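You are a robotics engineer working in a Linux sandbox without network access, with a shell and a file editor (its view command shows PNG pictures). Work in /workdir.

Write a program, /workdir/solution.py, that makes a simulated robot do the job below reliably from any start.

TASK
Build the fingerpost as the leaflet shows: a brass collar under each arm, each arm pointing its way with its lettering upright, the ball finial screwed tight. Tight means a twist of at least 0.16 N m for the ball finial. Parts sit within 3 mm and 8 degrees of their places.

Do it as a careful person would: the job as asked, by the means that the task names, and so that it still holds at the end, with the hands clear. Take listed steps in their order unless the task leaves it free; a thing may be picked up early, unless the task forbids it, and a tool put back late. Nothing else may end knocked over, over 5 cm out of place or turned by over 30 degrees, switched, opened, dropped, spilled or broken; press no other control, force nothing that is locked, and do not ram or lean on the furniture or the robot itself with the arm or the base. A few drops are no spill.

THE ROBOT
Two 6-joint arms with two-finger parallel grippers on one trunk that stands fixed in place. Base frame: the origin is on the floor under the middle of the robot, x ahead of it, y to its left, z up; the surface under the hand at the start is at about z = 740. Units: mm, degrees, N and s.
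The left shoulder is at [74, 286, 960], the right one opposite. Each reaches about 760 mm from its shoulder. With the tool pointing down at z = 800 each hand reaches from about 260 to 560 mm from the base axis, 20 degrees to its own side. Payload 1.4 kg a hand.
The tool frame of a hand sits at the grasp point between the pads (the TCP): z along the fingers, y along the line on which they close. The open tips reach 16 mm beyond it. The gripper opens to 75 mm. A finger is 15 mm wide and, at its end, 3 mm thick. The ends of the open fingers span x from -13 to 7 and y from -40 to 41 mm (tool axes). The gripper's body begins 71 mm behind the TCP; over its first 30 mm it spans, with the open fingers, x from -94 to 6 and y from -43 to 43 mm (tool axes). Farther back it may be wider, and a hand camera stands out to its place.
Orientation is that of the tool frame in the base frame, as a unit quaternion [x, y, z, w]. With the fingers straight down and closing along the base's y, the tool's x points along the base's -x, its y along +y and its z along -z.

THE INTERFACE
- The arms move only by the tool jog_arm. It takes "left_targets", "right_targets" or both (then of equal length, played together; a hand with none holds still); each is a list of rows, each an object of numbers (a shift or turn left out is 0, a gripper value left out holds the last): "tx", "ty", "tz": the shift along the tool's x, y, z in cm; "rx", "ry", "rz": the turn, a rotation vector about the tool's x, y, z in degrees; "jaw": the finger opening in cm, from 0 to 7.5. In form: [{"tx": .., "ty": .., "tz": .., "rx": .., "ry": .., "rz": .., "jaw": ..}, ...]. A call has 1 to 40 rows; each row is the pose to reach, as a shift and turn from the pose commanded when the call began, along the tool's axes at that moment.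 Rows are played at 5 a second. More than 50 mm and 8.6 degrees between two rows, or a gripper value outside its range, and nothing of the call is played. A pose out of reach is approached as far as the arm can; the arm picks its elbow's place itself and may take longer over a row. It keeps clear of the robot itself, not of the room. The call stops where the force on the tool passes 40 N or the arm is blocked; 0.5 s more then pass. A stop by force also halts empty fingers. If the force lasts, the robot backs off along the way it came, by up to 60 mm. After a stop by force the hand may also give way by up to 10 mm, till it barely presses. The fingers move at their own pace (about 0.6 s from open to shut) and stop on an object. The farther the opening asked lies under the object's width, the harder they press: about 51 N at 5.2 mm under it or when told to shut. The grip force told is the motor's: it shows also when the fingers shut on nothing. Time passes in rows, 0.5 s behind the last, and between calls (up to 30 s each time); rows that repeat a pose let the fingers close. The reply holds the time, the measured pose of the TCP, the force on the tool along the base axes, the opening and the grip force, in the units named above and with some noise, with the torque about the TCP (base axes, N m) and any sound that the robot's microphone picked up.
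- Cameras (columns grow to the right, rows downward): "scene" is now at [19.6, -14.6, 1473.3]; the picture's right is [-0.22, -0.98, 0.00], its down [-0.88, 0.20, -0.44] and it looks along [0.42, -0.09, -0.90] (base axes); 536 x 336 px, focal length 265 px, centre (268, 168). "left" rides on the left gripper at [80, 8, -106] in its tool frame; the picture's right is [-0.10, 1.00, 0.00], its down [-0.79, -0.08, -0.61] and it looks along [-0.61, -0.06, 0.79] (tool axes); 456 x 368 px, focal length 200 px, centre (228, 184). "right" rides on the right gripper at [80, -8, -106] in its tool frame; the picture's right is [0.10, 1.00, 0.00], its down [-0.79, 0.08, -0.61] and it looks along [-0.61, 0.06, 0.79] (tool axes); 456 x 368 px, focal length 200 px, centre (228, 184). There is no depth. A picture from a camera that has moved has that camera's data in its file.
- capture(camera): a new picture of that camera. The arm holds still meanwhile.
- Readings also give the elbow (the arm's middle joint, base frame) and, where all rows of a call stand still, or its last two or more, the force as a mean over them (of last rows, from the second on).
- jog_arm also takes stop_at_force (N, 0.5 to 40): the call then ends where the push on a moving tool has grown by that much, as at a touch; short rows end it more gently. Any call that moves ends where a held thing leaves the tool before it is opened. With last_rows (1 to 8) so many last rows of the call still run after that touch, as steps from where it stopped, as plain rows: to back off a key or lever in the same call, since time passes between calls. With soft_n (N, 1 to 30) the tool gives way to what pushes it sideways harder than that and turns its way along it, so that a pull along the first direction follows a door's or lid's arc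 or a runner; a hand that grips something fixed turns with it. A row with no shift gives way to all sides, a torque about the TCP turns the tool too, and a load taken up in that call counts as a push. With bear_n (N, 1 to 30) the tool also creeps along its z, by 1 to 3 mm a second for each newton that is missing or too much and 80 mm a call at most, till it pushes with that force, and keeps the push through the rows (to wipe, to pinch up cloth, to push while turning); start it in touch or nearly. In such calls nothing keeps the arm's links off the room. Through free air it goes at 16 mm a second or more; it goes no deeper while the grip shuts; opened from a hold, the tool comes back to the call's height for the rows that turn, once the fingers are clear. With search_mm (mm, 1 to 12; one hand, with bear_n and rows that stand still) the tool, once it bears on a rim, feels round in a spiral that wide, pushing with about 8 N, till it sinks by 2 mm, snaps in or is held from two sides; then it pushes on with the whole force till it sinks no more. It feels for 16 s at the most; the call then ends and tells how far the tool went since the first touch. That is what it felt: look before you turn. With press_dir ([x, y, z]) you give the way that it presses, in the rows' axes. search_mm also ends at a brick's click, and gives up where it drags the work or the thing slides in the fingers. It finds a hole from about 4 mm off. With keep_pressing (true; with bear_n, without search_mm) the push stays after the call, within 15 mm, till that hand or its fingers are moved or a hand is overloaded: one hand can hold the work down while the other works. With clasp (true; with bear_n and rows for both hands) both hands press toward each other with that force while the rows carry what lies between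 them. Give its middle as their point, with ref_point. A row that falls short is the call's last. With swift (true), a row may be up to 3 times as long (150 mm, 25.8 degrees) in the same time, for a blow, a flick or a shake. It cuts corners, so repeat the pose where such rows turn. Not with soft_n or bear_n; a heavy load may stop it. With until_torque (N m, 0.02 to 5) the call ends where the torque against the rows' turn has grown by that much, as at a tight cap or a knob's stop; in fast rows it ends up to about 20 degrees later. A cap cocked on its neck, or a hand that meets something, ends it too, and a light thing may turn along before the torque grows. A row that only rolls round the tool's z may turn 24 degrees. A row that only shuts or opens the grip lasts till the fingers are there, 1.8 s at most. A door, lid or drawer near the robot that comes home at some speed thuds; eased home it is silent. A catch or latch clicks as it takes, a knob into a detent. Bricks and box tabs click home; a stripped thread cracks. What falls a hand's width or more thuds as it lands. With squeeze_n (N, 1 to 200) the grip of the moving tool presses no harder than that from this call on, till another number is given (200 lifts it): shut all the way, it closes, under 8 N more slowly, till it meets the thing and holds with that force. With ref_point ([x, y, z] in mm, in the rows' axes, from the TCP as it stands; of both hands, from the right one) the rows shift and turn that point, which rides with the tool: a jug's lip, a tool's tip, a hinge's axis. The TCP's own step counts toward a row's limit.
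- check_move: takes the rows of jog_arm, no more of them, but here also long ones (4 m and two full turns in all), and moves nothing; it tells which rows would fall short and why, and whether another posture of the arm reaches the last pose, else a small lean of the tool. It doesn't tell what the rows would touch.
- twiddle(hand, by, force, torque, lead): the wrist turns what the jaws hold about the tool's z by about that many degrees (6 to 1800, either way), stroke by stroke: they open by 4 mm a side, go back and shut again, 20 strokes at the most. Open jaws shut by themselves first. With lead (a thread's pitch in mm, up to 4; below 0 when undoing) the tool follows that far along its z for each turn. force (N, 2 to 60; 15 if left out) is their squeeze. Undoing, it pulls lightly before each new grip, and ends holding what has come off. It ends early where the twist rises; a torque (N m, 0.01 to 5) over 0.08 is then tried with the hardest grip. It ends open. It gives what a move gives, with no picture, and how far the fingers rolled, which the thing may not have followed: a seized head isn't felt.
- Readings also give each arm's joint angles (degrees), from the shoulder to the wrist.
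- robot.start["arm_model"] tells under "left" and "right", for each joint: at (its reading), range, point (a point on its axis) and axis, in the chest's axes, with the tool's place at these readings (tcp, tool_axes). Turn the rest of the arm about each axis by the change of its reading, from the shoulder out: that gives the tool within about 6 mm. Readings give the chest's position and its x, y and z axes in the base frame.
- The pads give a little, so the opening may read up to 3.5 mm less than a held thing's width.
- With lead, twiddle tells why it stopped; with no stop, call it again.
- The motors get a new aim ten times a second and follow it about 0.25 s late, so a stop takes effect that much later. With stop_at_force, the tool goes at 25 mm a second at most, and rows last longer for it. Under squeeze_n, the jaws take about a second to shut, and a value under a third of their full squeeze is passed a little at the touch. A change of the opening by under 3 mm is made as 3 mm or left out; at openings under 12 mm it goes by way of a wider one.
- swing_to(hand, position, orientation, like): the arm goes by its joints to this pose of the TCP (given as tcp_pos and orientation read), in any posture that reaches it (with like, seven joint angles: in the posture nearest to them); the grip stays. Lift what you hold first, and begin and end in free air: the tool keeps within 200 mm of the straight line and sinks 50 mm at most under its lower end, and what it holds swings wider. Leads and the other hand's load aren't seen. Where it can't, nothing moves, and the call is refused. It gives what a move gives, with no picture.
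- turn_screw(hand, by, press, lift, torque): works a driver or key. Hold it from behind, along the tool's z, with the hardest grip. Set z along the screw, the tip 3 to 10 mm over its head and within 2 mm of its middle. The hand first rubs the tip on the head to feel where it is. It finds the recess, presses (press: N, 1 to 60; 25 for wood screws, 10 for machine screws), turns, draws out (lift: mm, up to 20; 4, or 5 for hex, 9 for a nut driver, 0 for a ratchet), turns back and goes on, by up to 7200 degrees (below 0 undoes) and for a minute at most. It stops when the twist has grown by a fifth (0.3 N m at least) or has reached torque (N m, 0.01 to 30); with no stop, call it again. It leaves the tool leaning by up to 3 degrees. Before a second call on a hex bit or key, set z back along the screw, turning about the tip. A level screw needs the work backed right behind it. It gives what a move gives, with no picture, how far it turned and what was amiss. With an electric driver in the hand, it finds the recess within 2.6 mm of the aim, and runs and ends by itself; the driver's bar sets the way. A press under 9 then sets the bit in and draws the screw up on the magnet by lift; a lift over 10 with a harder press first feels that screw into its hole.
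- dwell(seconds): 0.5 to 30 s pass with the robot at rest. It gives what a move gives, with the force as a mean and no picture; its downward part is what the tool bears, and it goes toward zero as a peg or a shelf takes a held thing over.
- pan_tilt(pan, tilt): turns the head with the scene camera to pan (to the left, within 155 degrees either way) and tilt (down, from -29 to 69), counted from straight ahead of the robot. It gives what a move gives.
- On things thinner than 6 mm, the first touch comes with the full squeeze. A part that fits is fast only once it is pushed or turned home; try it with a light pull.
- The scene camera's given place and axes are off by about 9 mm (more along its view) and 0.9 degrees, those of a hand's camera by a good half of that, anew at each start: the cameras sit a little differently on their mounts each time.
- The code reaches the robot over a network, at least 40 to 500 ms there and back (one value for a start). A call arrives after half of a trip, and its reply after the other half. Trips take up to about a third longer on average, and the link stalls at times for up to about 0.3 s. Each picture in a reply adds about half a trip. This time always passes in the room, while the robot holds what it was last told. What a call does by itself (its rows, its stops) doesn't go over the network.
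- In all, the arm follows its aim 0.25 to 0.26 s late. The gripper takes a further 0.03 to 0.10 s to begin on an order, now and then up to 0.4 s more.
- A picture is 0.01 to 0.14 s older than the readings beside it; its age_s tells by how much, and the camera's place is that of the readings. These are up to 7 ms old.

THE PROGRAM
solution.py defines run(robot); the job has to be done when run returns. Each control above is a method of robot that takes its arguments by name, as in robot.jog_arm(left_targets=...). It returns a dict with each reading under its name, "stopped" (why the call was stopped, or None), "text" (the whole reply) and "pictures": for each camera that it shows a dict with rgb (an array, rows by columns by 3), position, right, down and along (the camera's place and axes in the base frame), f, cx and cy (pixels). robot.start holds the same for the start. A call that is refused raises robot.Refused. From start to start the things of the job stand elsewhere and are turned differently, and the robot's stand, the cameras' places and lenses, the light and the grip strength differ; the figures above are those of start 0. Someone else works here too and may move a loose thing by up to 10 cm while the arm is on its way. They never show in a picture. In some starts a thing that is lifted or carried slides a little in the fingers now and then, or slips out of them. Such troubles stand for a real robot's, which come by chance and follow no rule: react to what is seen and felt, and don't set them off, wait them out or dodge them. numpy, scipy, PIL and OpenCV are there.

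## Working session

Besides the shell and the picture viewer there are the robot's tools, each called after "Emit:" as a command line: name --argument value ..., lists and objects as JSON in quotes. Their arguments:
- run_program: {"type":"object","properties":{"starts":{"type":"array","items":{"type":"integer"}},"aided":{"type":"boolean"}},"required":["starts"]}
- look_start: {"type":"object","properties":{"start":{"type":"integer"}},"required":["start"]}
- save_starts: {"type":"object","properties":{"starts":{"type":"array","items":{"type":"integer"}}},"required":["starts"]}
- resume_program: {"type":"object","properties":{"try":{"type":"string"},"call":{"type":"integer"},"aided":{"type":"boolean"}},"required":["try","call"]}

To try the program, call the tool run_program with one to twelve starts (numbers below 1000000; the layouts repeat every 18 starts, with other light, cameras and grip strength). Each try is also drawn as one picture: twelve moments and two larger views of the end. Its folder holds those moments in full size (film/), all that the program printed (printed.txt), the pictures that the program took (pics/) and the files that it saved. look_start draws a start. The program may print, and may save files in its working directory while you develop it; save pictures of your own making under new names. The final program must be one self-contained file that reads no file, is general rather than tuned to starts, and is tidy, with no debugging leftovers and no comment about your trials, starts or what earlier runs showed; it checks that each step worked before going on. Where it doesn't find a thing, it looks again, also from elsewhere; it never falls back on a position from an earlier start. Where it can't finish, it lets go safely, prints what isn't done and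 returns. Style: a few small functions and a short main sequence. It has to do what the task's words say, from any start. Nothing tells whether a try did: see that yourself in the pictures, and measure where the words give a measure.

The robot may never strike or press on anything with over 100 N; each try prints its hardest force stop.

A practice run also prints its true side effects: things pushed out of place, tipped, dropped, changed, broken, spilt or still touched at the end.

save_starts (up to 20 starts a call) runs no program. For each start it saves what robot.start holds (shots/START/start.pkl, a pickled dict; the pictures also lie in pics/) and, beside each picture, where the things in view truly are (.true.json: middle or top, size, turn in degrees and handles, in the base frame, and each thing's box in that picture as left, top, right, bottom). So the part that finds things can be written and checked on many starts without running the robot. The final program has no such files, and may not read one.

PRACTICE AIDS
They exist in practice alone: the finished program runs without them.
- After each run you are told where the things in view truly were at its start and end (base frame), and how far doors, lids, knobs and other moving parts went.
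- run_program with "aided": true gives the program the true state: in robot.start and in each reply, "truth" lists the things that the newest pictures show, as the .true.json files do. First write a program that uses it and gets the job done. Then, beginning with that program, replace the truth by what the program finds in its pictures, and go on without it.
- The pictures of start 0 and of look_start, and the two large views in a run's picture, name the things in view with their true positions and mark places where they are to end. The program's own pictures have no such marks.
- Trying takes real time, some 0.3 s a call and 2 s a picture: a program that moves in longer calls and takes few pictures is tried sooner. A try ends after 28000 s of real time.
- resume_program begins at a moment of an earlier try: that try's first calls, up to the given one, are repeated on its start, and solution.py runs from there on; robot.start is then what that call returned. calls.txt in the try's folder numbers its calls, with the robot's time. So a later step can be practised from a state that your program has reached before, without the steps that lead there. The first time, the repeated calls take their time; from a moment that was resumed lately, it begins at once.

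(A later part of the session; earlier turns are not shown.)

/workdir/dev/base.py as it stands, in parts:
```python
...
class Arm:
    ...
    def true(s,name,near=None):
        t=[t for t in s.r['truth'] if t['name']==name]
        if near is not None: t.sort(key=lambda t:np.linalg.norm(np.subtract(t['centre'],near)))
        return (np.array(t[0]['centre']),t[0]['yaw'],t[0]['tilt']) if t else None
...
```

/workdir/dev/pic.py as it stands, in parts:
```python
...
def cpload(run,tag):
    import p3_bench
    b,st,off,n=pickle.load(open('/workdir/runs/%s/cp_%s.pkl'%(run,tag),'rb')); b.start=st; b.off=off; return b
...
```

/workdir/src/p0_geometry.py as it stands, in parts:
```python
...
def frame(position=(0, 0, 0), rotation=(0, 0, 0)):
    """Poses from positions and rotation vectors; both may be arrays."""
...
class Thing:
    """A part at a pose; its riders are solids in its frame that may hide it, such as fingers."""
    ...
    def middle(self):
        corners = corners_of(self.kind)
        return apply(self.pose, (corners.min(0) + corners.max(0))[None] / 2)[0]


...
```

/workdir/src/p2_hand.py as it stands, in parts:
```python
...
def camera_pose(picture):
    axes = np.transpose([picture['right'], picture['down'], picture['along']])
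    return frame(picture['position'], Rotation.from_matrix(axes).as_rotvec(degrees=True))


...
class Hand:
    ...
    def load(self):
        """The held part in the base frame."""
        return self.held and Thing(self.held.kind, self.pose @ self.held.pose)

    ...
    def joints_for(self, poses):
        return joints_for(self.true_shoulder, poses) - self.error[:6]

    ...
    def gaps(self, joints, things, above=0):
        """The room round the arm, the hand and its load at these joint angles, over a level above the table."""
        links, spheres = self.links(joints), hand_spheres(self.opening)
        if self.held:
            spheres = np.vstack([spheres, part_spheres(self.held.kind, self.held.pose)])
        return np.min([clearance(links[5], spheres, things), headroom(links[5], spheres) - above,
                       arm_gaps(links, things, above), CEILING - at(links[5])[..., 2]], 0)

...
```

```bash
cd /workdir/dev; python stats.py 038; for s in 5 13 14; do grep -n -B14 TROUBLE ../runs/038_start$s/log.txt | cut -c1-210; echo; done; cat ../runs/0[23]*/pics/*.true.json ../shots/*/pics/*.true.json 2>/dev/null | grep '"name"' | sort | uniq -c
```

```text
038_start1 cal [('0.71', '2.8'), ('1.23', '3.1')] preERR n17 med 3.7 p90 4.5 max 7.1 presses 12 troubles 0 743 1723s CHECKPOINT 0 cpu 192
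038_start3 cal [('0.87', '2.7'), ('0.77', '3.1')] preERR n17 med 2.9 p90 4.5 max 48.2 presses 13 troubles 1 774 1645s CHECKPOINT 0 cpu 190
038_start4 cal [('0.75', '2.8'), ('0.60', '2.7')] preERR n15 med 2.5 p90 4.2 max 4.3 presses 12 troubles 0 755 1628s CHECKPOINT 0 cpu 166
038_start5 cal [('23.27', '7.7'), ('0.76', '2.4'), ('1.69', '3.8')] preERR n16 med 1.8 p90 3.3 max 3.7 presses 16 troubles 1 816 1619s CHECKPOINT 0 cpu 200
038_start6 cal [('0.70', '3.1'), ('0.73', '2.8')] preERR n16 med 2.4 p90 3.8 max 4.1 presses 13 troubles 0 756 1566s CHECKPOINT 0 cpu 185
038_start8 cal [('0.94', '2.5'), ('0.95', '4.1')] preERR n14 med 2.3 p90 3.0 max 5.8 presses 13 troubles 0 687 1649s CHECKPOINT 0 cpu 175
038_start10 cal [('1.08', '2.5'), ('0.73', '3.8')] preERR n15 med 2.6 p90 4.4 max 5.0 presses 12 troubles 0 720 1506s CHECKPOINT 0 cpu 177
038_start12 cal [('1.29', '3.4'), ('0.59', '4.3')] preERR n16 med 5.3 p90 6.3 max 7.4 presses 13 troubles 0 775 1786s CHECKPOINT 0 cpu 235
038_start13 cal [('0.74', '3.7'), ('1.00', '3.3')] preERR n18 med 2.6 p90 3.9 max 4.8 presses 12 troubles 1 823 1783s CHECKPOINT 0 cpu 238
038_start14 cal [('1.20', '2.3'), ('1.19', '3.0')] preERR n17 med 2.4 p90 3.6 max 4.9 presses 15 troubles 2 858 1686s CHECKPOINT 0 cpu 222
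038_start16 cal [('1.24', '3.5'), ('0.81', '3.0')] preERR n18 med 3.9 p90 5.7 max 65.1 presses 12 troubles 1 808 1686s CHECKPOINT 0 cpu 204
038_start17 cal [('0.60', '2.8'), ('0.84', '3.1')] preERR n16 med 1.7 p90 3.2 max 90.0 presses 14 troubles 1 743 1705s CHECKPOINT 0 cpu 183
   preERR n195 med 2.5 p90 5.0 max 90.0
   preSTEP n195 med 1.6 p90 3.2 max 11.3
   conf n185 med 1.8 p90 3.2 max 4.3
   REL n170 med 1.3 p90 2.8 max 19.7
   partstep n170 med 3.2 p90 5.6 max 18.0
   seat n152 med 1.9 p90 4.0 max 13.8
13-   4    7s spot collar 0.53 [ 380.4 -314.8  756. ] 
14-   4    7s spot collar 0.53 [ 379.1 -374.   756. ] 
15-   4    7s spot collar 0.52 [ 314.4 -323.5  756. ] 
16-   4    7s spot collar 0.34 [ 532.4 -183.4  756. ] 
17-   6   24s cal [  9.1  23.9  70.9  73.4 -48.9 -74.6] 0.86 [ 2.8 19.3  0.3 -0.1 -1.1  2.4] 
18-   8   26s cal [ 35.6  45.3  47.7  74.3 -17.3 -53.1] 0.9 [ 2.6 19.7 -1.2  0.  -1.3  2. ] 
19-      [10] MOVED iron signpost foot (array([446.,  21., 762.]), 11.0, 0) -> (array([502., -24., 762.]), 10.0, 0)
20-  10   29s cal [ 24.8  17.4 125.8 -17.5 -29.5 -19.8] 0.77 [ 58.7 -29.3   7.2   0.4  -1.3   1.4] 
21-  12   31s cal [34.   0.2 94.7 45.1 -7.8 -7.8] 0.89 [ 65.8 -23.    3.3   0.3  -1.3   1. ] 
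22-  14   34s cal [ 44.7  13.3 131.5 -24.6  12.2   8.1] 0.95 [ 58.3 -28.5   6.3   0.2  -1.4   0.9] 
23-  16   36s cal [38.3 50.3 39.5 73.7 11.5 36.6] 0.91 [ 60.7 -29.3  -0.5  -0.1  -0.9   0.9] 
24-  18   38s cal [ 59.6  23.9 110.4   5.8  47.5  41.8] 0.88 [ 57.  -29.2   7.3   0.4  -1.6   0.8] 
25-  20   41s cal [55.2 14.5 76.  63.6 31.5 48.1] 0.94 [ 60.4 -27.5   5.6   0.2  -0.7   0.8] 
26-  20   41s calibrated right worst 23.27 chi 7.7 [  0.1   1.4  -0.4  -1.8   0.   -2.2  -0.5   0.1  -1.   -0.1  -0.7   0.    3.1   0.  -30.2   1.   -0.   -0.1] OFF [-25.1  13.    0. ] ERR [0. 0. 0.] 1.5
27:  20   41s TROUBLE find the parts the pictures of the foot do not agree 

320- 538 1005s   views (83, 197, 3.4) own -5.0 
321- 539 1005s   base post 0.78 [ 0.3  2.6  3.5 -0.1 -0.1  0.5] 
322- 539 1005s   base post 0.71 [ 3.2 -2.6  2.2 -0.  -0.  -0.1] 
323- 539 1005s   part white 0.87 [-2.4  2.1 -0.6 -1.2 -0.1  0.1] REL [0.3 0.4 0.1] true [-2.  2. 31.] 
324- 546 1014s   at rim [-0.2  0.  -0.7  0.1 -0.1  0.1] [ 2.  -2.6  1. ] 
325- 547 1017s   pressed [ 0.  -0.3 -9.8 -0.2 -0.2 -0.3] [ 5.5 -6.   2.6] 
326- 549 1023s   lowered [-0.4 -0.6  0.9 -0.1  0.  -0.1] [ 2.5 -1.8  0.1] 
327- 551 1025s     route 25 4 2 [24.2 40. ] 
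328- 553 1030s   seat white 0.91 0.64 [ 2.9 -1.4  0.7 -0.3  0.2 -0.1] ERR [-0.9  1.6 -0.6] 0.6
329- 553 1030s CHECKPOINT 2 cpu 135 
330- 556 1040s locate finial 30 1.59 [-1.   0.   0.1] ERR [-0.   0.2  0.6]
331- 556 1040s locate finial 30 0.9 [0. 0. 1.] ERR [-6.3 -4.5  6. ]
332- 558 1044s   confirm [0.91, 0.41] [-0.6 -1.2  0.5] ERR [-0.6 -1.   1.1]
333- 558 1044s   beside tray 0.83 ERR [-0.3 -0.3  1. ]
334: 558 1044s TROUBLE screw the finial tight no way to take the finial part 

55-  45   86s plan foot hand 1 cost 0.1 take 0.0/0.0 w 60 final [385.   0. 740.] q [-18.  52.  62.  48.  -7. -18.] [-44.  43.  78.  45. -13. -40.] 
56-  51   91s pregrasp foot 0.83 like 0.75 [-2.1 -0.8  0.5 -0.2  0.  -0.2] ERR [ 2.  -1.1 -0.3] 0.4
57-  54   95s   grip [-0.2  0.9 -0.   0.1  0.   0.1] [ 4.5 -1.6  0.1] 
58-  58  100s   lifted 37.7 [ 12.3  -3.7 -17.8] 
59-  58  100s     route 25 3 2 [14. 20.] 
60-  63  107s   put [-2.3  1.2 -2.3  0.1  0.2 -0.1] [ -6.    6.  -11.7] 
61-      [68] MOVED iron signpost foot (array([527., 150., 762.]), -87.0, 0) -> (array([385.,  -2., 762.]), -91.0, 0)
62-  68  120s locate foot 30 1.38 [0. 0. 1.] ERR [ 0.2 -1.5 -0.4] 0.4
63-  68  120s     route 25 3 2 [-17.6  40. ] 
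64-  70  123s locate post 30 1.81 [-1.  0. -0.] ERR [ 4.3  0.1 -0.5] 0.3
65-  72  128s   confirm [0.97] [-0.3  0.5  0.1] ERR [ 4.   0.6 -0.4] 0.3
66-  72  128s   beside tray 0.6 ERR [ 4.1 -3.9  1.1]
67-  72  128s   beside collar 0.53 ERR [ 6.1 -2.3  6. ]
68-  76  136s   stud [np.float32(0.09906507), np.float32(0.06914514)] 
69:  76  136s TROUBLE fit the post the stud of the post is not seen 
--
175- 248  455s     route 25 9 2 [16.5 20.6] 
176- 252  462s     route 25 10 2 [40.  30.3] 
177- 254  467s   views (17, 237, 3.3) own -94.0 
178- 255  467s   base post 0.92 [ 0.6  1.9  1.7 -0.2 -0.  -0.7] 
179- 255  467s   base post 0.88 [ 3.1 -0.8  1.6  0.1  0.2 -0.1] 
180- 255  467s   part blue 0.7 [-3.2  1.5 -6.3  4.7  0.5 -0.1] REL [1.2 0.2 1.1] true [-2.  2. 21.] 
181- 260  472s   views (2, 237, 4.1) own -94.0 
182- 261  472s   base post 0.93 [ 0.5  1.3  1.2 -0.2  0.1 -0.1] 
183- 261  472s   base post 0.89 [ 3.2 -1.1  1.5  0.   0.1 -0.2] 
184- 261  472s   part blue 0.92 [-0.4 -0.3 -0.1  0.8  0.4 -0.2] REL [-0.  -0.3 -0.2] true [ 0.  2. 34.] 
185- 268  478s   at rim [-0.7 -0.6  1.2 -0.1 -0.  -0.1] [ 7.6 -4.2  2.1] 
186- 269  481s   pressed [ 0.1  0.1 -7.4 -0.3 -0.2 -0.2] [ 6.6 -4.8  2.4] 
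187- 269  481s     route 25 68 2 [39.4 40. ] 
188-      [270] right hand out of reach, approached as far as the arm can: row 9 (row 9: the arm would meet the robot's body; short by 10.0 mm and 2.0 degrees)
189: 270  485s TROUBLE fit the blue arm the right arm falls short 

      1 {"time_s": 0.0, "things": [{"name": "iron signpost foot", "centre": [417.0, -120.0, 762.0], "size": [120.0, 120.0, 44.0], "yaw": 105.0, "tilt": 0, "foot_top_z": [740.0, 784.0], "box": [118, 143, 200, 200]}, {"name": "square post", "centre": [388.0, -340.0, 758.0], "size": [12.0, 12.0, 230.0], "yaw": 90.0, "tilt": 90, "foot_top_z": [752.0, 764.0], "box": [1, 119, 84, 214]}, {"name": "brass collar", "centre": [491.0, -276.0, 746.0], "size": [26.0, 26.0, 12.0], "yaw": 131.0, "tilt": 0, "foot_top_z": [740.0, 752.0], "box": [101, 200, 115, 211]}, {"name": "blue sign arm", "centre": [436.0, 268.0, 757.0], "size": [142.0, 24.0, 26.0], "yaw": -94.0, "tilt": 0, "foot_top_z": [744.0, 770.0], "box": [322, 168, 408, 187]}, {"name": "brass collar", "centre": [298.0, -470.0, 750.0], "size": [26.0, 26.0, 12.0], "yaw": 90.0, "tilt": 0, "foot_top_z": [744.0, 756.0]}, {"name": "yellow sign arm", "centre": [263.0, 279.0, 757.0], "size": [142.0, 24.0, 26.0], "yaw": -94.0, "tilt": 0, "foot_top_z": [744.0, 770.0], "box": [354, 61, 456, 85]}, {"name": "brass collar", "centre": [388.0, -410.0, 750.0], "size": [26.0, 26.0, 12.0], "yaw": 90.0, "tilt": 0, "foot_top_z": [744.0, 756.0], "box": [15, 168, 34, 181]}, {"name": "green sign arm", "centre": [646.0, 355.0, 753.0], "size": [142.0, 24.0, 26.0], "yaw": 60.0, "tilt": 0, "foot_top_z": [740.0, 766.0], "box": [349, 226, 393, 253]}, {"name": "brass collar", "centre": [388.0, -470.0, 750.0], "size": [26.0, 26.0, 12.0], "yaw": 90.0, "tilt": 0, "foot_top_z": [744.0, 756.0],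 "box": [0, 170, 9, 182]}, {"name": "red sign arm", "centre": [321.0, 275.0, 757.0], "size": [142.0, 24.0, 26.0], "yaw": -94.0, "tilt": 0, "foot_top_z": [744.0, 770.0], "box": [341, 105, 452, 128]}, {"name": "brass collar", "centre": [495.0, -374.0, 750.0], "size": [26.0, 26.0, 12.0], "yaw": -175.0, "tilt": 0, "foot_top_z": [744.0, 756.0], "box": [63, 204, 76, 214]}, {"name": "white sign arm", "centre": [379.0, 271.0, 757.0], "size": [142.0, 24.0, 26.0], "yaw": -94.0, "tilt": 0, "foot_top_z": [744.0, 770.0], "box": [330, 140, 428, 161]}, {"name": "ball finial", "centre": [514.0, -483.0, 759.0], "size": [32.0, 32.0, 42.0], "yaw": 48.0, "tilt": 80, "foot_top_z": [734.0, 783.0], "box": [23, 211, 41, 226]}, {"name": "collar tray", "centre": [388.0, -405.0, 746.0], "size": [230.0, 320.0, 13.0], "yaw": -90.0, "tilt": 0, "foot_top_z": [740.0, 753.0], "box": [0, 86, 114, 225]}, {"name": "sign arm tray", "centre": [379.0, 270.0, 746.0], "size": [230.0, 320.0, 13.0], "yaw": -94.0, "tilt": 0, "foot_top_z": [740.0, 753.0], "box": [295, 31, 456, 213]}, {"name": "fingerpost leaflet", "centre": [701.0, -101.0, 873.0], "size": [420.0, 193.0, 265.0], "yaw": -98.0, "tilt": 0, "foot_top_z": [740.0, 1005.0], "box": [81, 230, 276, 368]}]}{"time_s": 0.0, "things": [{"name": "iron signpost foot", "centre": [417.0, -120.0, 762.0], "size": [120.0, 120.0, 44.0], "yaw": 105.0, "tilt": 0, "foot_top_z": [740.0, 784.0], "box": [247, 99, 327, 172]}, {"name": "square post", "centre": [388.0, -340.0, 758.0], "size": [12.0, 12.0, 230.0], "yaw": 90.0, "tilt": 90, "foot_top_z": [752.0, 764.0], "box": [133, 4, 161, 170]}, {"name": "brass collar", "centre": [491.0, -276.0, 746.0], "size": [26.0, 26.0, 12.0], "yaw": 131.0, "tilt": 0, "foot_top_z": [740.0, 752.0], "box": [185, 157, 200, 171]}, {"name": "blue sign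 arm", "centre": [436.0, 268.0, 757.0], "size": [142.0, 24.0, 26.0], "yaw": -94.0, "tilt": 0, "foot_top_z": [744.0, 770.0], "box": [443, 165, 456, 178]}, {"name": "brass collar", "centre": [298.0, -470.0, 750.0], "size": [26.0, 26.0, 12.0], "yaw": 90.0, "tilt": 0, "foot_top_z": [744.0, 756.0], "box": [16, 0, 49, 27]}, {"name": "yellow sign arm", "centre": [263.0, 279.0, 757.0], "size": [142.0, 24.0, 26.0], "yaw": -94.0, "tilt": 0, "foot_top_z": [744.0, 770.0]}, {"name": "brass collar", "centre": [388.0, -410.0, 750.0], "size": [26.0, 26.0, 12.0], "yaw": 90.0, "tilt": 0, "foot_top_z": [744.0, 756.0], "box": [93, 88, 115, 109]}, {"name": "green sign arm", "centre": [646.0, 355.0, 753.0], "size": [142.0, 24.0, 26.0], "yaw": 60.0, "tilt": 0, "foot_top_z": [740.0, 766.0], "box": [412, 225, 446, 254]}, {"name": "brass collar", "centre": [388.0, -470.0, 750.0], "size": [26.0, 26.0, 12.0], "yaw": 90.0, "tilt": 0, "foot_top_z": [744.0, 756.0], "box": [49, 82, 74, 103]}, {"name": "red sign arm", "centre": [321.0, 275.0, 757.0], "size": [142.0, 24.0, 26.0], "yaw": -94.0, "tilt": 0, "foot_top_z": [744.0, 770.0]}, {"name": "brass collar", "centre": [495.0, -374.0, 750.0], "size": [26.0, 26.0, 12.0], "yaw": -175.0, "tilt": 0, "foot_top_z": [744.0, 756.0], "box": [131, 154, 147, 169]}, {"name": "white sign arm", "centre": [379.0, 271.0, 757.0], "size": [142.0, 24.0, 26.0], "yaw": -94.0, "tilt": 0, "foot_top_z": [744.0, 770.0]}, {"name": "ball finial", "centre": [514.0, -483.0, 759.0], "size": [32.0, 32.0, 42.0], "yaw": 48.0, "tilt": 80, "foot_top_z": [734.0, 783.0], "box": [66, 155, 89, 177]}, {"name": "collar tray", "centre": [388.0, -405.0, 746.0], "size": [230.0, 320.0, 13.0], "yaw": -90.0, "tilt": 0, "foot_top_z": [740.0, 753.0], "box": [0, 0, 187, 188]}, {"name": "sign arm tray",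 "centre": [379.0, 270.0, 746.0], "size": [230.0, 320.0, 13.0], "yaw": -94.0, "tilt": 0, "foot_top_z": [740.0, 753.0], "box": [384, 123, 456, 214]}, {"name": "fingerpost leaflet", "centre": [701.0, -101.0, 873.0], "size": [420.0, 193.0, 265.0], "yaw": -98.0, "tilt": 0, "foot_top_z": [740.0, 1005.0], "box": [163, 195, 361, 368]}]}{"time_s": 0.0, "things": [{"name": "iron signpost foot", "centre": [417.0, -120.0, 762.0], "size": [120.0, 120.0, 44.0], "yaw": 105.0, "tilt": 0, "foot_top_z": [740.0, 784.0], "box": [249, 127, 301, 173]}, {"name": "square post", "centre": [388.0, -340.0, 758.0], "size": [12.0, 12.0, 230.0], "yaw": 90.0, "tilt": 90, "foot_top_z": [752.0, 764.0], "box": [334, 113, 362, 177]}, {"name": "brass collar", "centre": [491.0, -276.0, 746.0], "size": [26.0, 26.0, 12.0], "yaw": 131.0, "tilt": 0, "foot_top_z": [740.0, 752.0], "box": [312, 117, 321, 126]}, {"name": "blue sign arm", "centre": [436.0, 268.0, 757.0], "size": [142.0, 24.0, 26.0], "yaw": -94.0, "tilt": 0, "foot_top_z": [744.0, 770.0], "box": [119, 160, 170, 174]}, {"name": "brass collar", "centre": [298.0, -470.0, 750.0], "size": [26.0, 26.0, 12.0], "yaw": 90.0, "tilt": 0, "foot_top_z": [744.0, 756.0], "box": [392, 157, 402, 167]}, {"name": "yellow sign arm", "centre": [263.0, 279.0, 757.0], "size": [142.0, 24.0, 26.0], "yaw": -94.0, "tilt": 0, "foot_top_z": [744.0, 770.0], "box": [113, 217, 169, 233]}, {"name": "brass collar", "centre": [388.0, -410.0, 750.0], "size": [26.0, 26.0, 12.0], "yaw": 90.0, "tilt": 0, "foot_top_z": [744.0, 756.0], "box": [362, 136, 372, 145]}, {"name": "green sign arm", "centre": [646.0, 355.0, 753.0], "size": [142.0, 24.0, 26.0], "yaw": 60.0, "tilt": 0, "foot_top_z": [740.0, 766.0]}, {"name": "brass collar", "centre": [388.0, -470.0, 750.0], "size": [26.0, 26.0, 12.0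], "yaw": 90.0, "tilt": 0, "foot_top_z": [744.0, 756.0], "box": [380, 133, 390, 141]}, {"name": "red sign arm", "centre": [321.0, 275.0, 757.0], "size": [142.0, 24.0, 26.0], "yaw": -94.0, "tilt": 0, "foot_top_z": [744.0, 770.0], "box": [115, 197, 170, 212]}, {"name": "brass collar", "centre": [495.0, -374.0, 750.0], "size": [26.0, 26.0, 12.0], "yaw": -175.0, "tilt": 0, "foot_top_z": [744.0, 756.0]}, {"name": "white sign arm", "centre": [379.0, 271.0, 757.0], "size": [142.0, 24.0, 26.0], "yaw": -94.0, "tilt": 0, "foot_top_z": [744.0, 770.0], "box": [117, 178, 170, 193]}, {"name": "ball finial", "centre": [514.0, -483.0, 759.0], "size": [32.0, 32.0, 42.0], "yaw": 48.0, "tilt": 80, "foot_top_z": [734.0, 783.0], "box": [370, 97, 380, 109]}, {"name": "collar tray", "centre": [388.0, -405.0, 746.0], "size": [230.0, 320.0, 13.0], "yaw": -90.0, "tilt": 0, "foot_top_z": [740.0, 753.0], "box": [316, 95, 416, 196]}, {"name": "sign arm tray", "centre": [379.0, 270.0, 746.0], "size": [230.0, 320.0, 13.0], "yaw": -94.0, "tilt": 0, "foot_top_z": [740.0, 753.0], "box": [99, 135, 188, 247]}, {"name": "fingerpost leaflet", "centre": [701.0, -101.0, 873.0], "size": [420.0, 193.0, 265.0], "yaw": -98.0, "tilt": 0, "foot_top_z": [740.0, 1005.0], "box": [169, 0, 319, 106]}]}{"time_s": 0.0, "things": [{"name": "iron signpost foot", "centre": [416.0, 42.0, 762.0], "size": [120.0, 120.0, 44.0], "yaw": -14.0, "tilt": 0, "foot_top_z": [740.0, 784.0], "box": [131, 130, 194, 185]}, {"name": "square post", "centre":< truncated 120638 characters >: [[488.0, -522.0, 744.0], [569.0, -690.0, 746.0], [699.0, -653.0, 747.0], [635.0, -505.0, 750.0]], "top_z": 867.0, "own_corners": [[516.0, -585.0, 742.0], [592.0, -567.0, 741.0], [613.0, -688.0, 741.0], [536.0, -517.0, 743.0]], "lies_open": 0.17, "neck": [689.0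, -643.0, 742.0], "box": [440, 108, 511, 174]}]}{"time_s": 0.0, "things": [{"name": "iron signpost foot", "centre": [442.0, -6.0, 762.0], "size": [120.0, 120.0, 44.0], "yaw": 86.0, "tilt": 0, "foot_top_z": [740.0, 784.0], "box": [66, 127, 155, 190]}, {"name": "square post", "centre": [388.0, -290.0, 758.0], "size": [12.0, 12.0, 230.0], "yaw": 90.0, "tilt": 90, "foot_top_z": [752.0, 764.0]}, {"name": "brass collar", "centre": [292.0, -325.0, 750.0], "size": [26.0, 26.0, 12.0], "yaw": -99.0, "tilt": 0, "foot_top_z": [744.0, 756.0]}, {"name": "blue sign arm", "centre": [441.0, 302.0, 757.0], "size": [142.0, 24.0, 26.0], "yaw": -91.0, "tilt": 0, "foot_top_z": [744.0, 770.0], "box": [243, 132, 330, 154]}, {"name": "brass collar", "centre": [298.0, -420.0, 750.0], "size": [26.0, 26.0, 12.0], "yaw": 90.0, "tilt": 0, "foot_top_z": [744.0, 756.0]}, {"name": "yellow sign arm", "centre": [267.0, 306.0, 757.0], "size": [142.0, 24.0, 26.0], "yaw": -91.0, "tilt": 0, "foot_top_z": [744.0, 770.0], "box": [238, 0, 359, 27]}, {"name": "brass collar", "centre": [388.0, -360.0, 750.0], "size": [26.0, 26.0, 12.0], "yaw": 90.0, "tilt": 0, "foot_top_z": [744.0, 756.0]}, {"name": "green sign arm", "centre": [674.0, 285.0, 753.0], "size": [142.0, 24.0, 26.0], "yaw": 26.0, "tilt": 0, "foot_top_z": [740.0, 766.0], "box": [252, 211, 285, 252]}, {"name": "brass collar", "centre": [388.0, -420.0, 750.0], "size": [26.0, 26.0, 12.0], "yaw": 90.0, "tilt": 0, "foot_top_z": [744.0, 756.0]}, {"name": "red sign arm", "centre": [325.0, 305.0, 757.0], "size": [142.0, 24.0, 26.0], "yaw": -91.0, "tilt": 0, "foot_top_z": [744.0, 770.0], "box": [240, 53, 348, 78]}, {"name": "brass collar", "centre": [461.0, -185.0, 746.0], "size": [26.0, 26.0, 12.0], "yaw": -161.0, "tilt": 0, "foot_top_z": [740.0, 752.0], "box":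 [21, 171, 40, 185]}, {"name": "white sign arm", "centre": [383.0, 303.0, 757.0], "size": [142.0, 24.0, 26.0], "yaw": -91.0, "tilt": 0, "foot_top_z": [744.0, 770.0], "box": [242, 97, 338, 120]}, {"name": "ball finial", "centre": [582.0, -270.0, 755.0], "size": [32.0, 32.0, 42.0], "yaw": -104.0, "tilt": 82, "foot_top_z": [736.0, 774.0], "box": [13, 221, 39, 236]}, {"name": "sign arm tray", "centre": [383.0, 302.0, 746.0], "size": [230.0, 320.0, 13.0], "yaw": -91.0, "tilt": 0, "foot_top_z": [740.0, 753.0], "box": [200, 0, 386, 194]}, {"name": "collar tray", "centre": [388.0, -355.0, 746.0], "size": [230.0, 320.0, 13.0], "yaw": -90.0, "tilt": 0, "foot_top_z": [740.0, 753.0], "box": [0, 173, 33, 218]}]}{"time_s": 0.0, "things": [{"name": "iron signpost foot", "centre": [442.0, -6.0, 762.0], "size": [120.0, 120.0, 44.0], "yaw": 86.0, "tilt": 0, "foot_top_z": [740.0, 784.0], "box": [247, 144, 325, 200]}, {"name": "square post", "centre": [388.0, -290.0, 758.0], "size": [12.0, 12.0, 230.0], "yaw": 90.0, "tilt": 90, "foot_top_z": [752.0, 764.0], "box": [105, 57, 140, 185]}, {"name": "brass collar", "centre": [292.0, -325.0, 750.0], "size": [26.0, 26.0, 12.0], "yaw": -99.0, "tilt": 0, "foot_top_z": [744.0, 756.0], "box": [78, 59, 103, 81]}, {"name": "blue sign arm", "centre": [441.0, 302.0, 757.0], "size": [142.0, 24.0, 26.0], "yaw": -91.0, "tilt": 0, "foot_top_z": [744.0, 770.0], "box": [395, 183, 456, 203]}, {"name": "brass collar", "centre": [298.0, -420.0, 750.0], "size": [26.0, 26.0, 12.0], "yaw": 90.0, "tilt": 0, "foot_top_z": [744.0, 756.0], "box": [3, 54, 32, 77]}, {"name": "yellow sign arm", "centre": [267.0, 306.0, 757.0], "size": [142.0, 24.0, 26.0], "yaw": -91.0, "tilt": 0, "foot_top_z": [744.0, 770.0]}, {"name": "brass collar", "centre": [388.0, -360.0, 750.0], "size":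 [26.0, 26.0, 12.0], "yaw": 90.0, "tilt": 0, "foot_top_z": [744.0, 756.0], "box": [75, 124, 96, 142]}, {"name": "green sign arm", "centre": [674.0, 285.0, 753.0], "size": [142.0, 24.0, 26.0], "yaw": 26.0, "tilt": 0, "foot_top_z": [740.0, 766.0], "box": [354, 234, 370, 252]}, {"name": "brass collar", "centre": [388.0, -420.0, 750.0], "size": [26.0, 26.0, 12.0], "yaw": 90.0, "tilt": 0, "foot_top_z": [744.0, 756.0], "box": [34, 120, 58, 138]}, {"name": "red sign arm", "centre": [325.0, 305.0, 757.0], "size": [142.0, 24.0, 26.0], "yaw": -91.0, "tilt": 0, "foot_top_z": [744.0, 770.0], "box": [438, 130, 456, 143]}, {"name": "brass collar", "centre": [461.0, -185.0, 746.0], "size": [26.0, 26.0, 12.0], "yaw": -161.0, "tilt": 0, "foot_top_z": [740.0, 752.0], "box": [185, 169, 199, 183]}, {"name": "white sign arm", "centre": [383.0, 303.0, 757.0], "size": [142.0, 24.0, 26.0], "yaw": -91.0, "tilt": 0, "foot_top_z": [744.0, 770.0], "box": [414, 159, 456, 175]}, {"name": "ball finial", "centre": [582.0, -270.0, 755.0], "size": [32.0, 32.0, 42.0], "yaw": -104.0, "tilt": 82, "foot_top_z": [736.0, 774.0]}, {"name": "sign arm tray", "centre": [383.0, 302.0, 746.0], "size": [230.0, 320.0, 13.0], "yaw": -91.0, "tilt": 0, "foot_top_z": [740.0, 753.0], "box": [348, 65, 456, 226]}, {"name": "collar tray", "centre": [388.0, -355.0, 746.0], "size": [230.0, 320.0, 13.0], "yaw": -90.0, "tilt": 0, "foot_top_z": [740.0, 753.0], "box": [0, 0, 167, 208]}]}{"time_s": 0.0, "things": [{"name": "iron signpost foot", "centre": [442.0, -6.0, 762.0], "size": [120.0, 120.0, 44.0], "yaw": 86.0, "tilt": 0, "foot_top_z": [740.0, 784.0], "box": [266, 149, 302, 182]}, {"name": "square post", "centre": [388.0, -290.0, 758.0], "size": [12.0, 12.0, 230.0], "yaw": 90.0, "tilt": 90, "foot_top_z": [752.0, 764.0], "box":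 [365, 192, 373, 215]}, {"name": "brass collar", "centre": [292.0, -325.0, 750.0], "size": [26.0, 26.0, 12.0], "yaw": -99.0, "tilt": 0, "foot_top_z": [744.0, 756.0], "box": [375, 206, 385, 215]}, {"name": "blue sign arm", "centre": [441.0, 302.0, 757.0], "size": [142.0, 24.0, 26.0], "yaw": -91.0, "tilt": 0, "foot_top_z": [744.0, 770.0], "box": [181, 153, 220, 163]}, {"name": "brass collar", "centre": [298.0, -420.0, 750.0], "size": [26.0, 26.0, 12.0], "yaw": 90.0, "tilt": 0, "foot_top_z": [744.0, 756.0], "box": [404, 207, 415, 216]}, {"name": "yellow sign arm", "centre": [267.0, 306.0, 757.0], "size": [142.0, 24.0, 26.0], "yaw": -91.0, "tilt": 0, "foot_top_z": [744.0, 770.0], "box": [165, 196, 209, 208]}, {"name": "brass collar", "centre": [388.0, -360.0, 750.0], "size": [26.0, 26.0, 12.0], "yaw": 90.0, "tilt": 0, "foot_top_z": [744.0, 756.0], "box": [381, 181, 391, 189]}, {"name": "green sign arm", "centre": [674.0, 285.0, 753.0], "size": [142.0, 24.0, 26.0], "yaw": 26.0, "tilt": 0, "foot_top_z": [740.0, 766.0]}, {"name": "brass collar", "centre": [388.0, -420.0, 750.0], "size": [26.0, 26.0, 12.0], "yaw": 90.0, "tilt": 0, "foot_top_z": [744.0, 756.0], "box": [399, 182, 409, 190]}, {"name": "red sign arm", "centre": [325.0, 305.0, 757.0], "size": [142.0, 24.0, 26.0], "yaw": -91.0, "tilt": 0, "foot_top_z": [744.0, 770.0], "box": [171, 181, 213, 192]}, {"name": "brass collar", "centre": [461.0, -185.0, 746.0], "size": [26.0, 26.0, 12.0], "yaw": -161.0, "tilt": 0, "foot_top_z": [740.0, 752.0], "box": [329, 160, 337, 168]}, {"name": "white sign arm", "centre": [383.0, 303.0, 757.0], "size": [142.0, 24.0, 26.0], "yaw": -91.0, "tilt": 0, "foot_top_z": [744.0, 770.0], "box": [176, 166, 217, 177]}, {"name": "ball finial", "centre": [582.0, -270.0, 755.0], "size": [32.0, 32.0, 42.0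], "yaw": -104.0, "tilt": 82, "foot_top_z": [736.0, 774.0]}, {"name": "sign arm tray", "centre": [383.0, 302.0, 746.0], "size": [230.0, 320.0, 13.0], "yaw": -91.0, "tilt": 0, "foot_top_z": [740.0, 753.0], "box": [152, 136, 237, 221]}, {"name": "collar tray", "centre": [388.0, -355.0, 746.0], "size": [230.0, 320.0, 13.0], "yaw": -90.0, "tilt": 0, "foot_top_z": [740.0, 753.0], "box": [348, 146, 431, 235]}]}{"time_s": 0.0, "things": [{"name": "iron signpost foot", "centre": [512.0, -38.0, 762.0], "size": [120.0, 120.0, 44.0], "yaw": -53.0, "tilt": 0, "foot_top_z": [740.0, 784.0], "box": [128, 170, 203, 223]}, {"name": "square post", "centre": [488.0, -290.0, 758.0], "size": [12.0, 12.0, 230.0], "yaw": 90.0, "tilt": 90, "foot_top_z": [752.0, 764.0], "box": [7, 164, 85, 239]}, {"name": "brass collar", "centre": [551.0, -167.0, 746.0], "size": [26.0, 26.0, 12.0], "yaw": 91.0, "tilt": 0, "foot_top_z": [740.0, 752.0], "box": [114, 212, 125, 221]}, {"name": "blue sign arm", "centre": [546.0, 316.0, 757.0], "size": [142.0, 24.0, 26.0], "yaw": -90.0, "tilt": 0, "foot_top_z": [744.0, 770.0], "box": [322, 188, 369, 206]}, {"name": "brass collar", "centre": [398.0, -420.0, 750.0], "size": [26.0, 26.0, 12.0], "yaw": 90.0, "tilt": 0, "foot_top_z": [744.0, 756.0]}, {"name": "yellow sign arm", "centre": [372.0, 316.0, 757.0], "size": [142.0, 24.0, 26.0], "yaw": -90.0, "tilt": 0, "foot_top_z": [744.0, 770.0], "box": [302, 104, 403, 132]}, {"name": "brass collar", "centre": [488.0, -360.0, 750.0], "size": [26.0, 26.0, 12.0], "yaw": 90.0, "tilt": 0, "foot_top_z": [744.0, 756.0], "box": [20, 202, 37, 214]}, {"name": "green sign arm", "centre": [748.0, 354.0, 753.0], "size": [142.0, 24.0, 26.0], "yaw": 26.0, "tilt": 0, "foot_top_z": [740.0, 766.0]}, {"name": "brass collar", "centre": [488.0, -420.0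, 750.0], "size": [26.0, 26.0, 12.0], "yaw": 90.0, "tilt": 0, "foot_top_z": [744.0, 756.0], "box": [0, 205, 14, 216]}, {"name": "red sign arm", "centre": [430.0, 316.0, 757.0], "size": [142.0, 24.0, 26.0], "yaw": -90.0, "tilt": 0, "foot_top_z": [744.0, 770.0], "box": [299, 138, 389, 163]}, {"name": "brass collar", "centre": [632.0, -220.0, 746.0], "size": [26.0, 26.0, 12.0], "yaw": 49.0, "tilt": 0, "foot_top_z": [740.0, 752.0]}, {"name": "white sign arm", "centre": [488.0, 316.0, 757.0], "size": [142.0, 24.0, 26.0], "yaw": -90.0, "tilt": 0, "foot_top_z": [744.0, 770.0], "box": [301, 165, 378, 187]}, {"name": "sign arm tray", "centre": [488.0, 315.0, 746.0], "size": [230.0, 320.0, 13.0], "yaw": -90.0, "tilt": 0, "foot_top_z": [740.0, 753.0], "box": [272, 78, 435, 231]}, {"name": "collar tray", "centre": [488.0, -355.0, 746.0], "size": [230.0, 320.0, 13.0], "yaw": -90.0, "tilt": 0, "foot_top_z": [740.0, 753.0], "box": [0, 137, 105, 251]}]}{"time_s": 0.0, "things": [{"name": "iron signpost foot", "centre": [512.0, -38.0, 762.0], "size": [120.0, 120.0, 44.0], "yaw": -53.0, "tilt": 0, "foot_top_z": [740.0, 784.0], "box": [232, 178, 283, 235]}, {"name": "square post", "centre": [488.0, -290.0, 758.0], "size": [12.0, 12.0, 230.0], "yaw": 90.0, "tilt": 90, "foot_top_z": [752.0, 764.0], "box": [138, 136, 153, 193]}, {"name": "brass collar", "centre": [551.0, -167.0, 746.0], "size": [26.0, 26.0, 12.0], "yaw": 91.0, "tilt": 0, "foot_top_z": [740.0, 752.0], "box": [203, 210, 215, 221]}, {"name": "blue sign arm", "centre": [546.0, 316.0, 757.0], "size": [142.0, 24.0, 26.0], "yaw": -90.0, "tilt": 0, "foot_top_z": [744.0, 770.0], "box": [381, 228, 444, 245]}, {"name": "brass collar", "centre": [398.0, -420.0, 750.0], "size": [26.0, 26.0, 12.0], "yaw": 90.0, "tilt": 0, "foot_top_z": [744.0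, 756.0], "box": [57, 132, 78, 149]}, {"name": "yellow sign arm", "centre": [372.0, 316.0, 757.0], "size": [142.0, 24.0, 26.0], "yaw": -90.0, "tilt": 0, "foot_top_z": [744.0, 770.0], "box": [434, 167, 456, 180]}, {"name": "brass collar", "centre": [488.0, -360.0, 750.0], "size": [26.0, 26.0, 12.0], "yaw": 90.0, "tilt": 0, "foot_top_z": [744.0, 756.0], "box": [107, 179, 123, 193]}, {"name": "green sign arm", "centre": [748.0, 354.0, 753.0], "size": [142.0, 24.0, 26.0], "yaw": 26.0, "tilt": 0, "foot_top_z": [740.0, 766.0], "box": [373, 283, 381, 292]}, {"name": "brass collar", "centre": [488.0, -420.0, 750.0], "size": [26.0, 26.0, 12.0], "yaw": 90.0, "tilt": 0, "foot_top_z": [744.0, 756.0], "box": [74, 176, 92, 190]}, {"name": "red sign arm", "centre": [430.0, 316.0, 757.0], "size": [142.0, 24.0, 26.0], "yaw": -90.0, "tilt": 0, "foot_top_z": [744.0, 770.0], "box": [413, 190, 456, 206]}, {"name": "brass collar", "centre": [632.0, -220.0, 746.0], "size": [26.0, 26.0, 12.0], "yaw": 49.0, "tilt": 0, "foot_top_z": [740.0, 752.0], "box": [180, 232, 191, 242]}, {"name": "white sign arm", "centre": [488.0, 316.0, 757.0], "size": [142.0, 24.0, 26.0], "yaw": -90.0, "tilt": 0, "foot_top_z": [744.0, 770.0], "box": [396, 210, 456, 229]}, {"name": "sign arm tray", "centre": [488.0, 315.0, 746.0], "size": [230.0, 320.0, 13.0], "yaw": -90.0, "tilt": 0, "foot_top_z": [740.0, 753.0], "box": [355, 144, 456, 261]}, {"name": "collar tray", "centre": [488.0, -355.0, 746.0], "size": [230.0, 320.0, 13.0], "yaw": -90.0, "tilt": 0, "foot_top_z": [740.0, 753.0], "box": [17, 92, 178, 242]}]}{"time_s": 0.0, "things": [{"name": "iron signpost foot", "centre": [512.0, -38.0, 762.0], "size": [120.0, 120.0, 44.0], "yaw": -53.0, "tilt": 0, "foot_top_z": [740.0, 784.0], "box": [243, 156, 293, 199]}, {"name":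 "square post", "centre": [488.0, -290.0, 758.0], "size": [12.0, 12.0, 230.0], "yaw": 90.0, "tilt": 90, "foot_top_z": [752.0, 764.0]}, {"name": "brass collar", "centre": [551.0, -167.0, 746.0], "size": [26.0, 26.0, 12.0], "yaw": 91.0, "tilt": 0, "foot_top_z": [740.0, 752.0]}, {"name": "blue sign arm", "centre": [546.0, 316.0, 757.0], "size": [142.0, 24.0, 26.0], "yaw": -90.0, "tilt": 0, "foot_top_z": [744.0, 770.0], "box": [138, 167, 164, 178]}, {"name": "brass collar", "centre": [398.0, -420.0, 750.0], "size": [26.0, 26.0, 12.0], "yaw": 90.0, "tilt": 0, "foot_top_z": [744.0, 756.0], "box": [386, 197, 396, 205]}, {"name": "yellow sign arm", "centre": [372.0, 316.0, 757.0], "size": [142.0, 24.0, 26.0], "yaw": -90.0, "tilt": 0, "foot_top_z": [744.0, 770.0], "box": [124, 215, 176, 227]}, {"name": "brass collar", "centre": [488.0, -360.0, 750.0], "size": [26.0, 26.0, 12.0], "yaw": 90.0, "tilt": 0, "foot_top_z": [744.0, 756.0], "box": [362, 174, 369, 182]}, {"name": "green sign arm", "centre": [748.0, 354.0, 753.0], "size": [142.0, 24.0, 26.0], "yaw": 26.0, "tilt": 0, "foot_top_z": [740.0, 766.0]}, {"name": "brass collar", "centre": [488.0, -420.0, 750.0], "size": [26.0, 26.0, 12.0], "yaw": 90.0, "tilt": 0, "foot_top_z": [744.0, 756.0], "box": [378, 173, 387, 181]}, {"name": "red sign arm", "centre": [430.0, 316.0, 757.0], "size": [142.0, 24.0, 26.0], "yaw": -90.0, "tilt": 0, "foot_top_z": [744.0, 770.0], "box": [129, 198, 167, 209]}, {"name": "brass collar", "centre": [632.0, -220.0, 746.0], "size": [26.0, 26.0, 12.0], "yaw": 49.0, "tilt": 0, "foot_top_z": [740.0, 752.0]}, {"name": "white sign arm", "centre": [488.0, 316.0, 757.0], "size": [142.0, 24.0, 26.0], "yaw": -90.0, "tilt": 0, "foot_top_z": [744.0, 770.0], "box": [134, 182, 158, 193]}, {"name": "sign arm tray", "centre":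 [488.0, 315.0, 746.0], "size": [230.0, 320.0, 13.0], "yaw": -90.0, "tilt": 0, "foot_top_z": [740.0, 753.0], "box": [109, 149, 196, 238]}, {"name": "collar tray", "centre": [488.0, -355.0, 746.0], "size": [230.0, 320.0, 13.0], "yaw": -90.0, "tilt": 0, "foot_top_z": [740.0, 753.0], "box": [330, 140, 415, 226]}]}
```

```bash
cd /workdir/dev; python - <<'E'
import json,glob,collections
C=collections.defaultdict(set)
for f in glob.glob('/workdir/shots/*/pics/*.true.json'):
    for t in json.load(open(f))['things']:
        C[t['name']].add(f.split('/')[3])
        if 'shirt' in t['name']: last=t
print({k:len(v) for k,v in C.items()}); print(last)
E
ls ../runs/038_start13/film
```

```text
{'iron signpost foot': 18, 'square post': 18, 'brass collar': 18, 'blue sign arm': 18, 'yellow sign arm': 18, 'red sign arm': 18, 'white sign arm': 18, 'ball finial': 16, 'sign arm tray': 18, 'collar tray': 18, 'green sign arm': 17, 'orange t-shirt': 7, 'fingerpost leaflet': 3}
{'name': 'orange t-shirt', 'centre': [597.0, -640.0, 775.0], 'corners': [[488.0, -572.0, 744.0], [569.0, -740.0, 746.0], [699.0, -703.0, 747.0], [635.0, -555.0, 750.0]], 'top_z': 867.0, 'own_corners': [[516.0, -635.0, 742.0], [592.0, -617.0, 741.0], [613.0, -738.0, 741.0], [536.0, -567.0, 743.0]], 'lies_open': 0.17, 'neck': [689.0, -693.0, 742.0]}
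00_0s.png
01_59s.png
02_113s.png
03_187s.png
04_291s.png
05_451s.png
06_623s.png
07_814s.png
08_1011s.png
09_1191s.png
10_1466s.png
11_1783s.png
```

View /workdir/runs/038_start13/film.png

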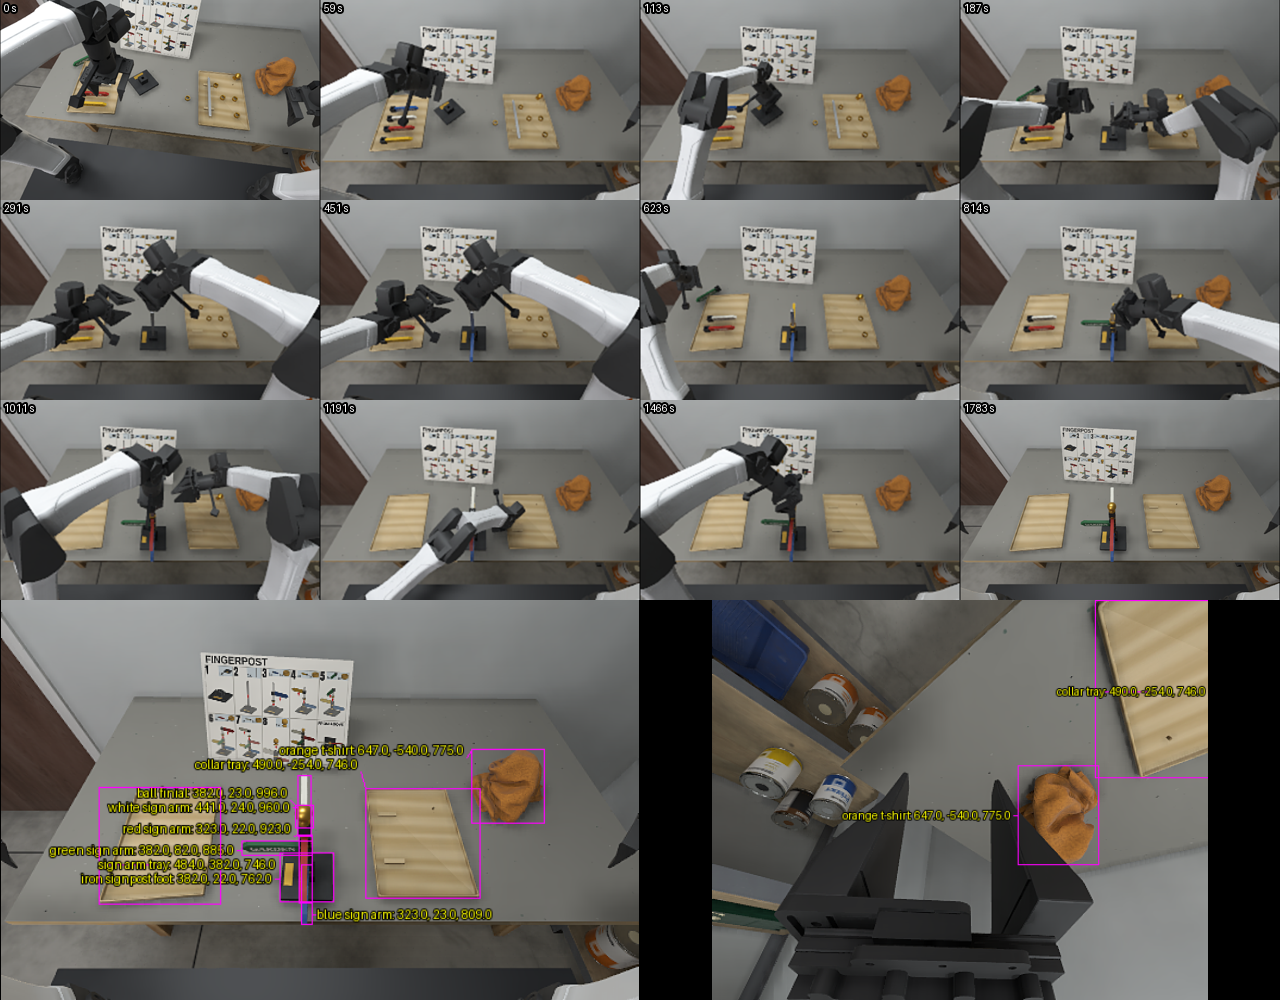

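```bash
cd /workdir/dev; export OMP_NUM_THREADS=1; cat > t23.py <<'E'
from pic import *
from p2_hand import *
SHAPES['shirt']=[box('x',(-110,100),(-100,85),(0,127))]
for s in (1,3,4,5,6,8,10,12,13,14,16,17):
    b=cpload('038_start%d'%s,13); h=b.right; tray=min((t for t in b.fixed if t.kind=='tray'),key=lambda t:t.middle[1])
    sh=Thing('shirt',frame(at(tray.pose)+(159,-285,0)))
    P=np.array([camera_pose(json.load(open(f))) for f in glob.glob('/workdir/runs/038_start%d/pics/*_right.json'%s)])@inv(h.mount)
    print(s,len(P),np.sort(h.gaps(joints_for(h.shoulder,P),[sh],-100))[:3])
E
python t23.py; grep -h -B3 -A0 "pressed" ../runs/038_start{5,14}/log.txt | grep -v "route\|^--" | grep -B3 -E "pressed \[ *-?[0-9.]+ +-?[0-9.]+ +(-[0-3]\.|[0-9]\.)" | cut -c1-150
```

```text
1 55 [40. 40. 40.]
3 65 [28.8 40.  40. ]
4 62 [30.5 40.  40. ]
5 79 [40. 40. 40.]
6 68 [37.4 40.  40. ]
8 60 [40. 40. 40.]
10 53 [40. 40. 40.]
12 55 [40. 40. 40.]
13 59 [40. 40. 40.]
14 64 [25.6 40.  40. ]
16 69 [-19.  40.  40.]
17 72 [40. 40. 40.]
 272  498s   base post 0.79 [-10.3  -1.3  -3.   -0.    0.3   1.2] 
 272  498s   part yellow 0.57 [ 0.3 -0.5 -3.6  0.1  2.   0.4] REL [12.8  4.3 -0.1] true [-12.  -3.  35.] 
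 279  505s   at rim [ 3.6 -2.   7.3 -1.  -1.7 -0.1] [ 3.3 -5.9  6.8] 
 280  508s   pressed [ 6.3 -3.2  6.6 -1.9 -3.1 -0.1] [-3.   5.2  2.9] 
 287  520s   base post 0.8 [-11.   -1.3  -2.5  -0.    0.3   1. ] 
 287  520s   part yellow 0.62 [-0.8  0.5 -0.8 -1.   0.3  1. ] REL [13.3  5.2 -0.4] true [-13.  -5.  35.] 
 294  527s   at rim [ 2.1 -1.7  6.6 -0.9 -0.8  0.5] [ 1.  -1.9  3.8] 
 295  530s   pressed [ 6.9 -4.4  5.5 -2.1 -2.8  0.7] [-0.4  1.7  4.5] 
 302  542s   base post 0.78 [-10.8  -1.5  -2.2  -0.    0.2   1.3] 
 302  542s   part yellow 0.54 [-0.7  6.  -1.1 -1.3  0.8  1.5] REL [11.2  8.6 -0.3] true [-12.  -5.  35.] 
 309  549s   at rim [ 1.6 -2.5  5.5 -0.6 -0.8 -1.5] [ 3.2 -5.8  5.7] 
 310  552s   pressed [ 6.  -3.9  4.6 -1.4 -2.5 -1.9] [-1.2  2.5  2.3] 
 317  557s   base post 0.83 [-1.8  0.4 -0.3  0.1  0.2  0.3] 
 317  557s   part yellow 0.83 [-9.5 -2.   1.   2.7 -1.8  1.4] REL [ 2.1  3.7 -0.9] true [-12.  -10.1  36. ] 
 324  564s   at rim [ 3.7 -3.1  6.5 -0.8 -1.   2.4] [-4.1  4.7 -0.4] 
 325  567s   pressed [ 7.  -4.   6.  -1.7 -2.4  2.3] [-2.2  1.   6.6] 
--
 685 1202s   base white 0.93 [-1.3  2.9 -0.7  0.4 -0.5  0.2] 
 685 1202s   part finial 0.89 [ 1.8 -2.7  3.3  0.4 -0.3 -0.2] REL [ 0.4 -0.7  0.8] true [ 1.1 -2.  63. ] 
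 690 1208s   at rim [-0.1  0.4 -0.8  0.2 -0.3  0.1] [4.8 2.4 1.9] 
 691 1212s   pressed [-1.4 -0.1 -2.4  1.1 -0.7 -0.3] [-2.8 -2.3  1.7] 
 121  242s   base foot 0.88 [ 1.5 -3.1  0.7 -0.   0.2  0.1] 
 121  242s   part post 0.9 [-1.6 -1.3  3.5 -0.5  0.9  0. ] REL [ 0.9 -0.9  1.4] true [ -1.    2.8 289. ] 
 128  248s   at rim [0.6 0.2 0.5 0.1 0.  0.1] [-1.8 -1.2  0.9] 
 129  251s   pressed [-2.1 -4.7 -0.9  1.4 -0.6  0.8] [-5.6 -5.4  5.5] 
 145  284s   base foot 0.81 [ 1.6 -2.6  0.3 -0.   0.2 -0. ] 
 145  284s   part post 0.92 [-1.1  0.5 -0.1  0.  -0.2 -5.1] REL [-1.  -1.2  1.1] true [  0.   1. 271.] 
 149  288s   at rim [ 0.8 -0.9  0.8 -0.   0.4 -0.9] [ 0.2 -0.2  0.1] 
 150  291s   pressed [-0.1 -5.6 -0.7  1.7  0.5  0.5] [-3.  -2.5  3.1] 
--
 715 1268s   base white 0.92 [ 2.7  0.1  0.1 -0.3 -0.3  2.1] 
 715 1268s   part finial 0.9 [-3.6  1.3 -0.1 -0.  -0.6 -0.2] REL [-1.6 -0.2  0.1] true [-4.1  1.9 60. ] 
 720 1274s   at rim [ 0.1  0.3  1.8  0.   0.  -0. ] [0.7 0.  1.4] 
 721 1277s   pressed [ 0.2 -3.4 -1.7 -1.2 -0.8 -0.4] [ 3.4 -1.2  3.9] 
 727 1280s   base white 0.88 [ 3.5  1.   0.2 -0.4 -0.3  2.7] 
 727 1280s   part finial 0.89 [-0.9 -0.7 -0.1  0.  -0.1 -0.3] REL [-2.1 -0.1 -1. ] true [-0.1 -0.  62. ] 
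 732 1286s   at rim [-1.1  0.8 -0.9  0.1  0.1  0.5] [ 2.  -3.7  0. ] 
 733 1289s   pressed [-0.4  0.  -1.9 -0.9 -0.8  0.3] [ 5.1 -3.9  5.4] 
```

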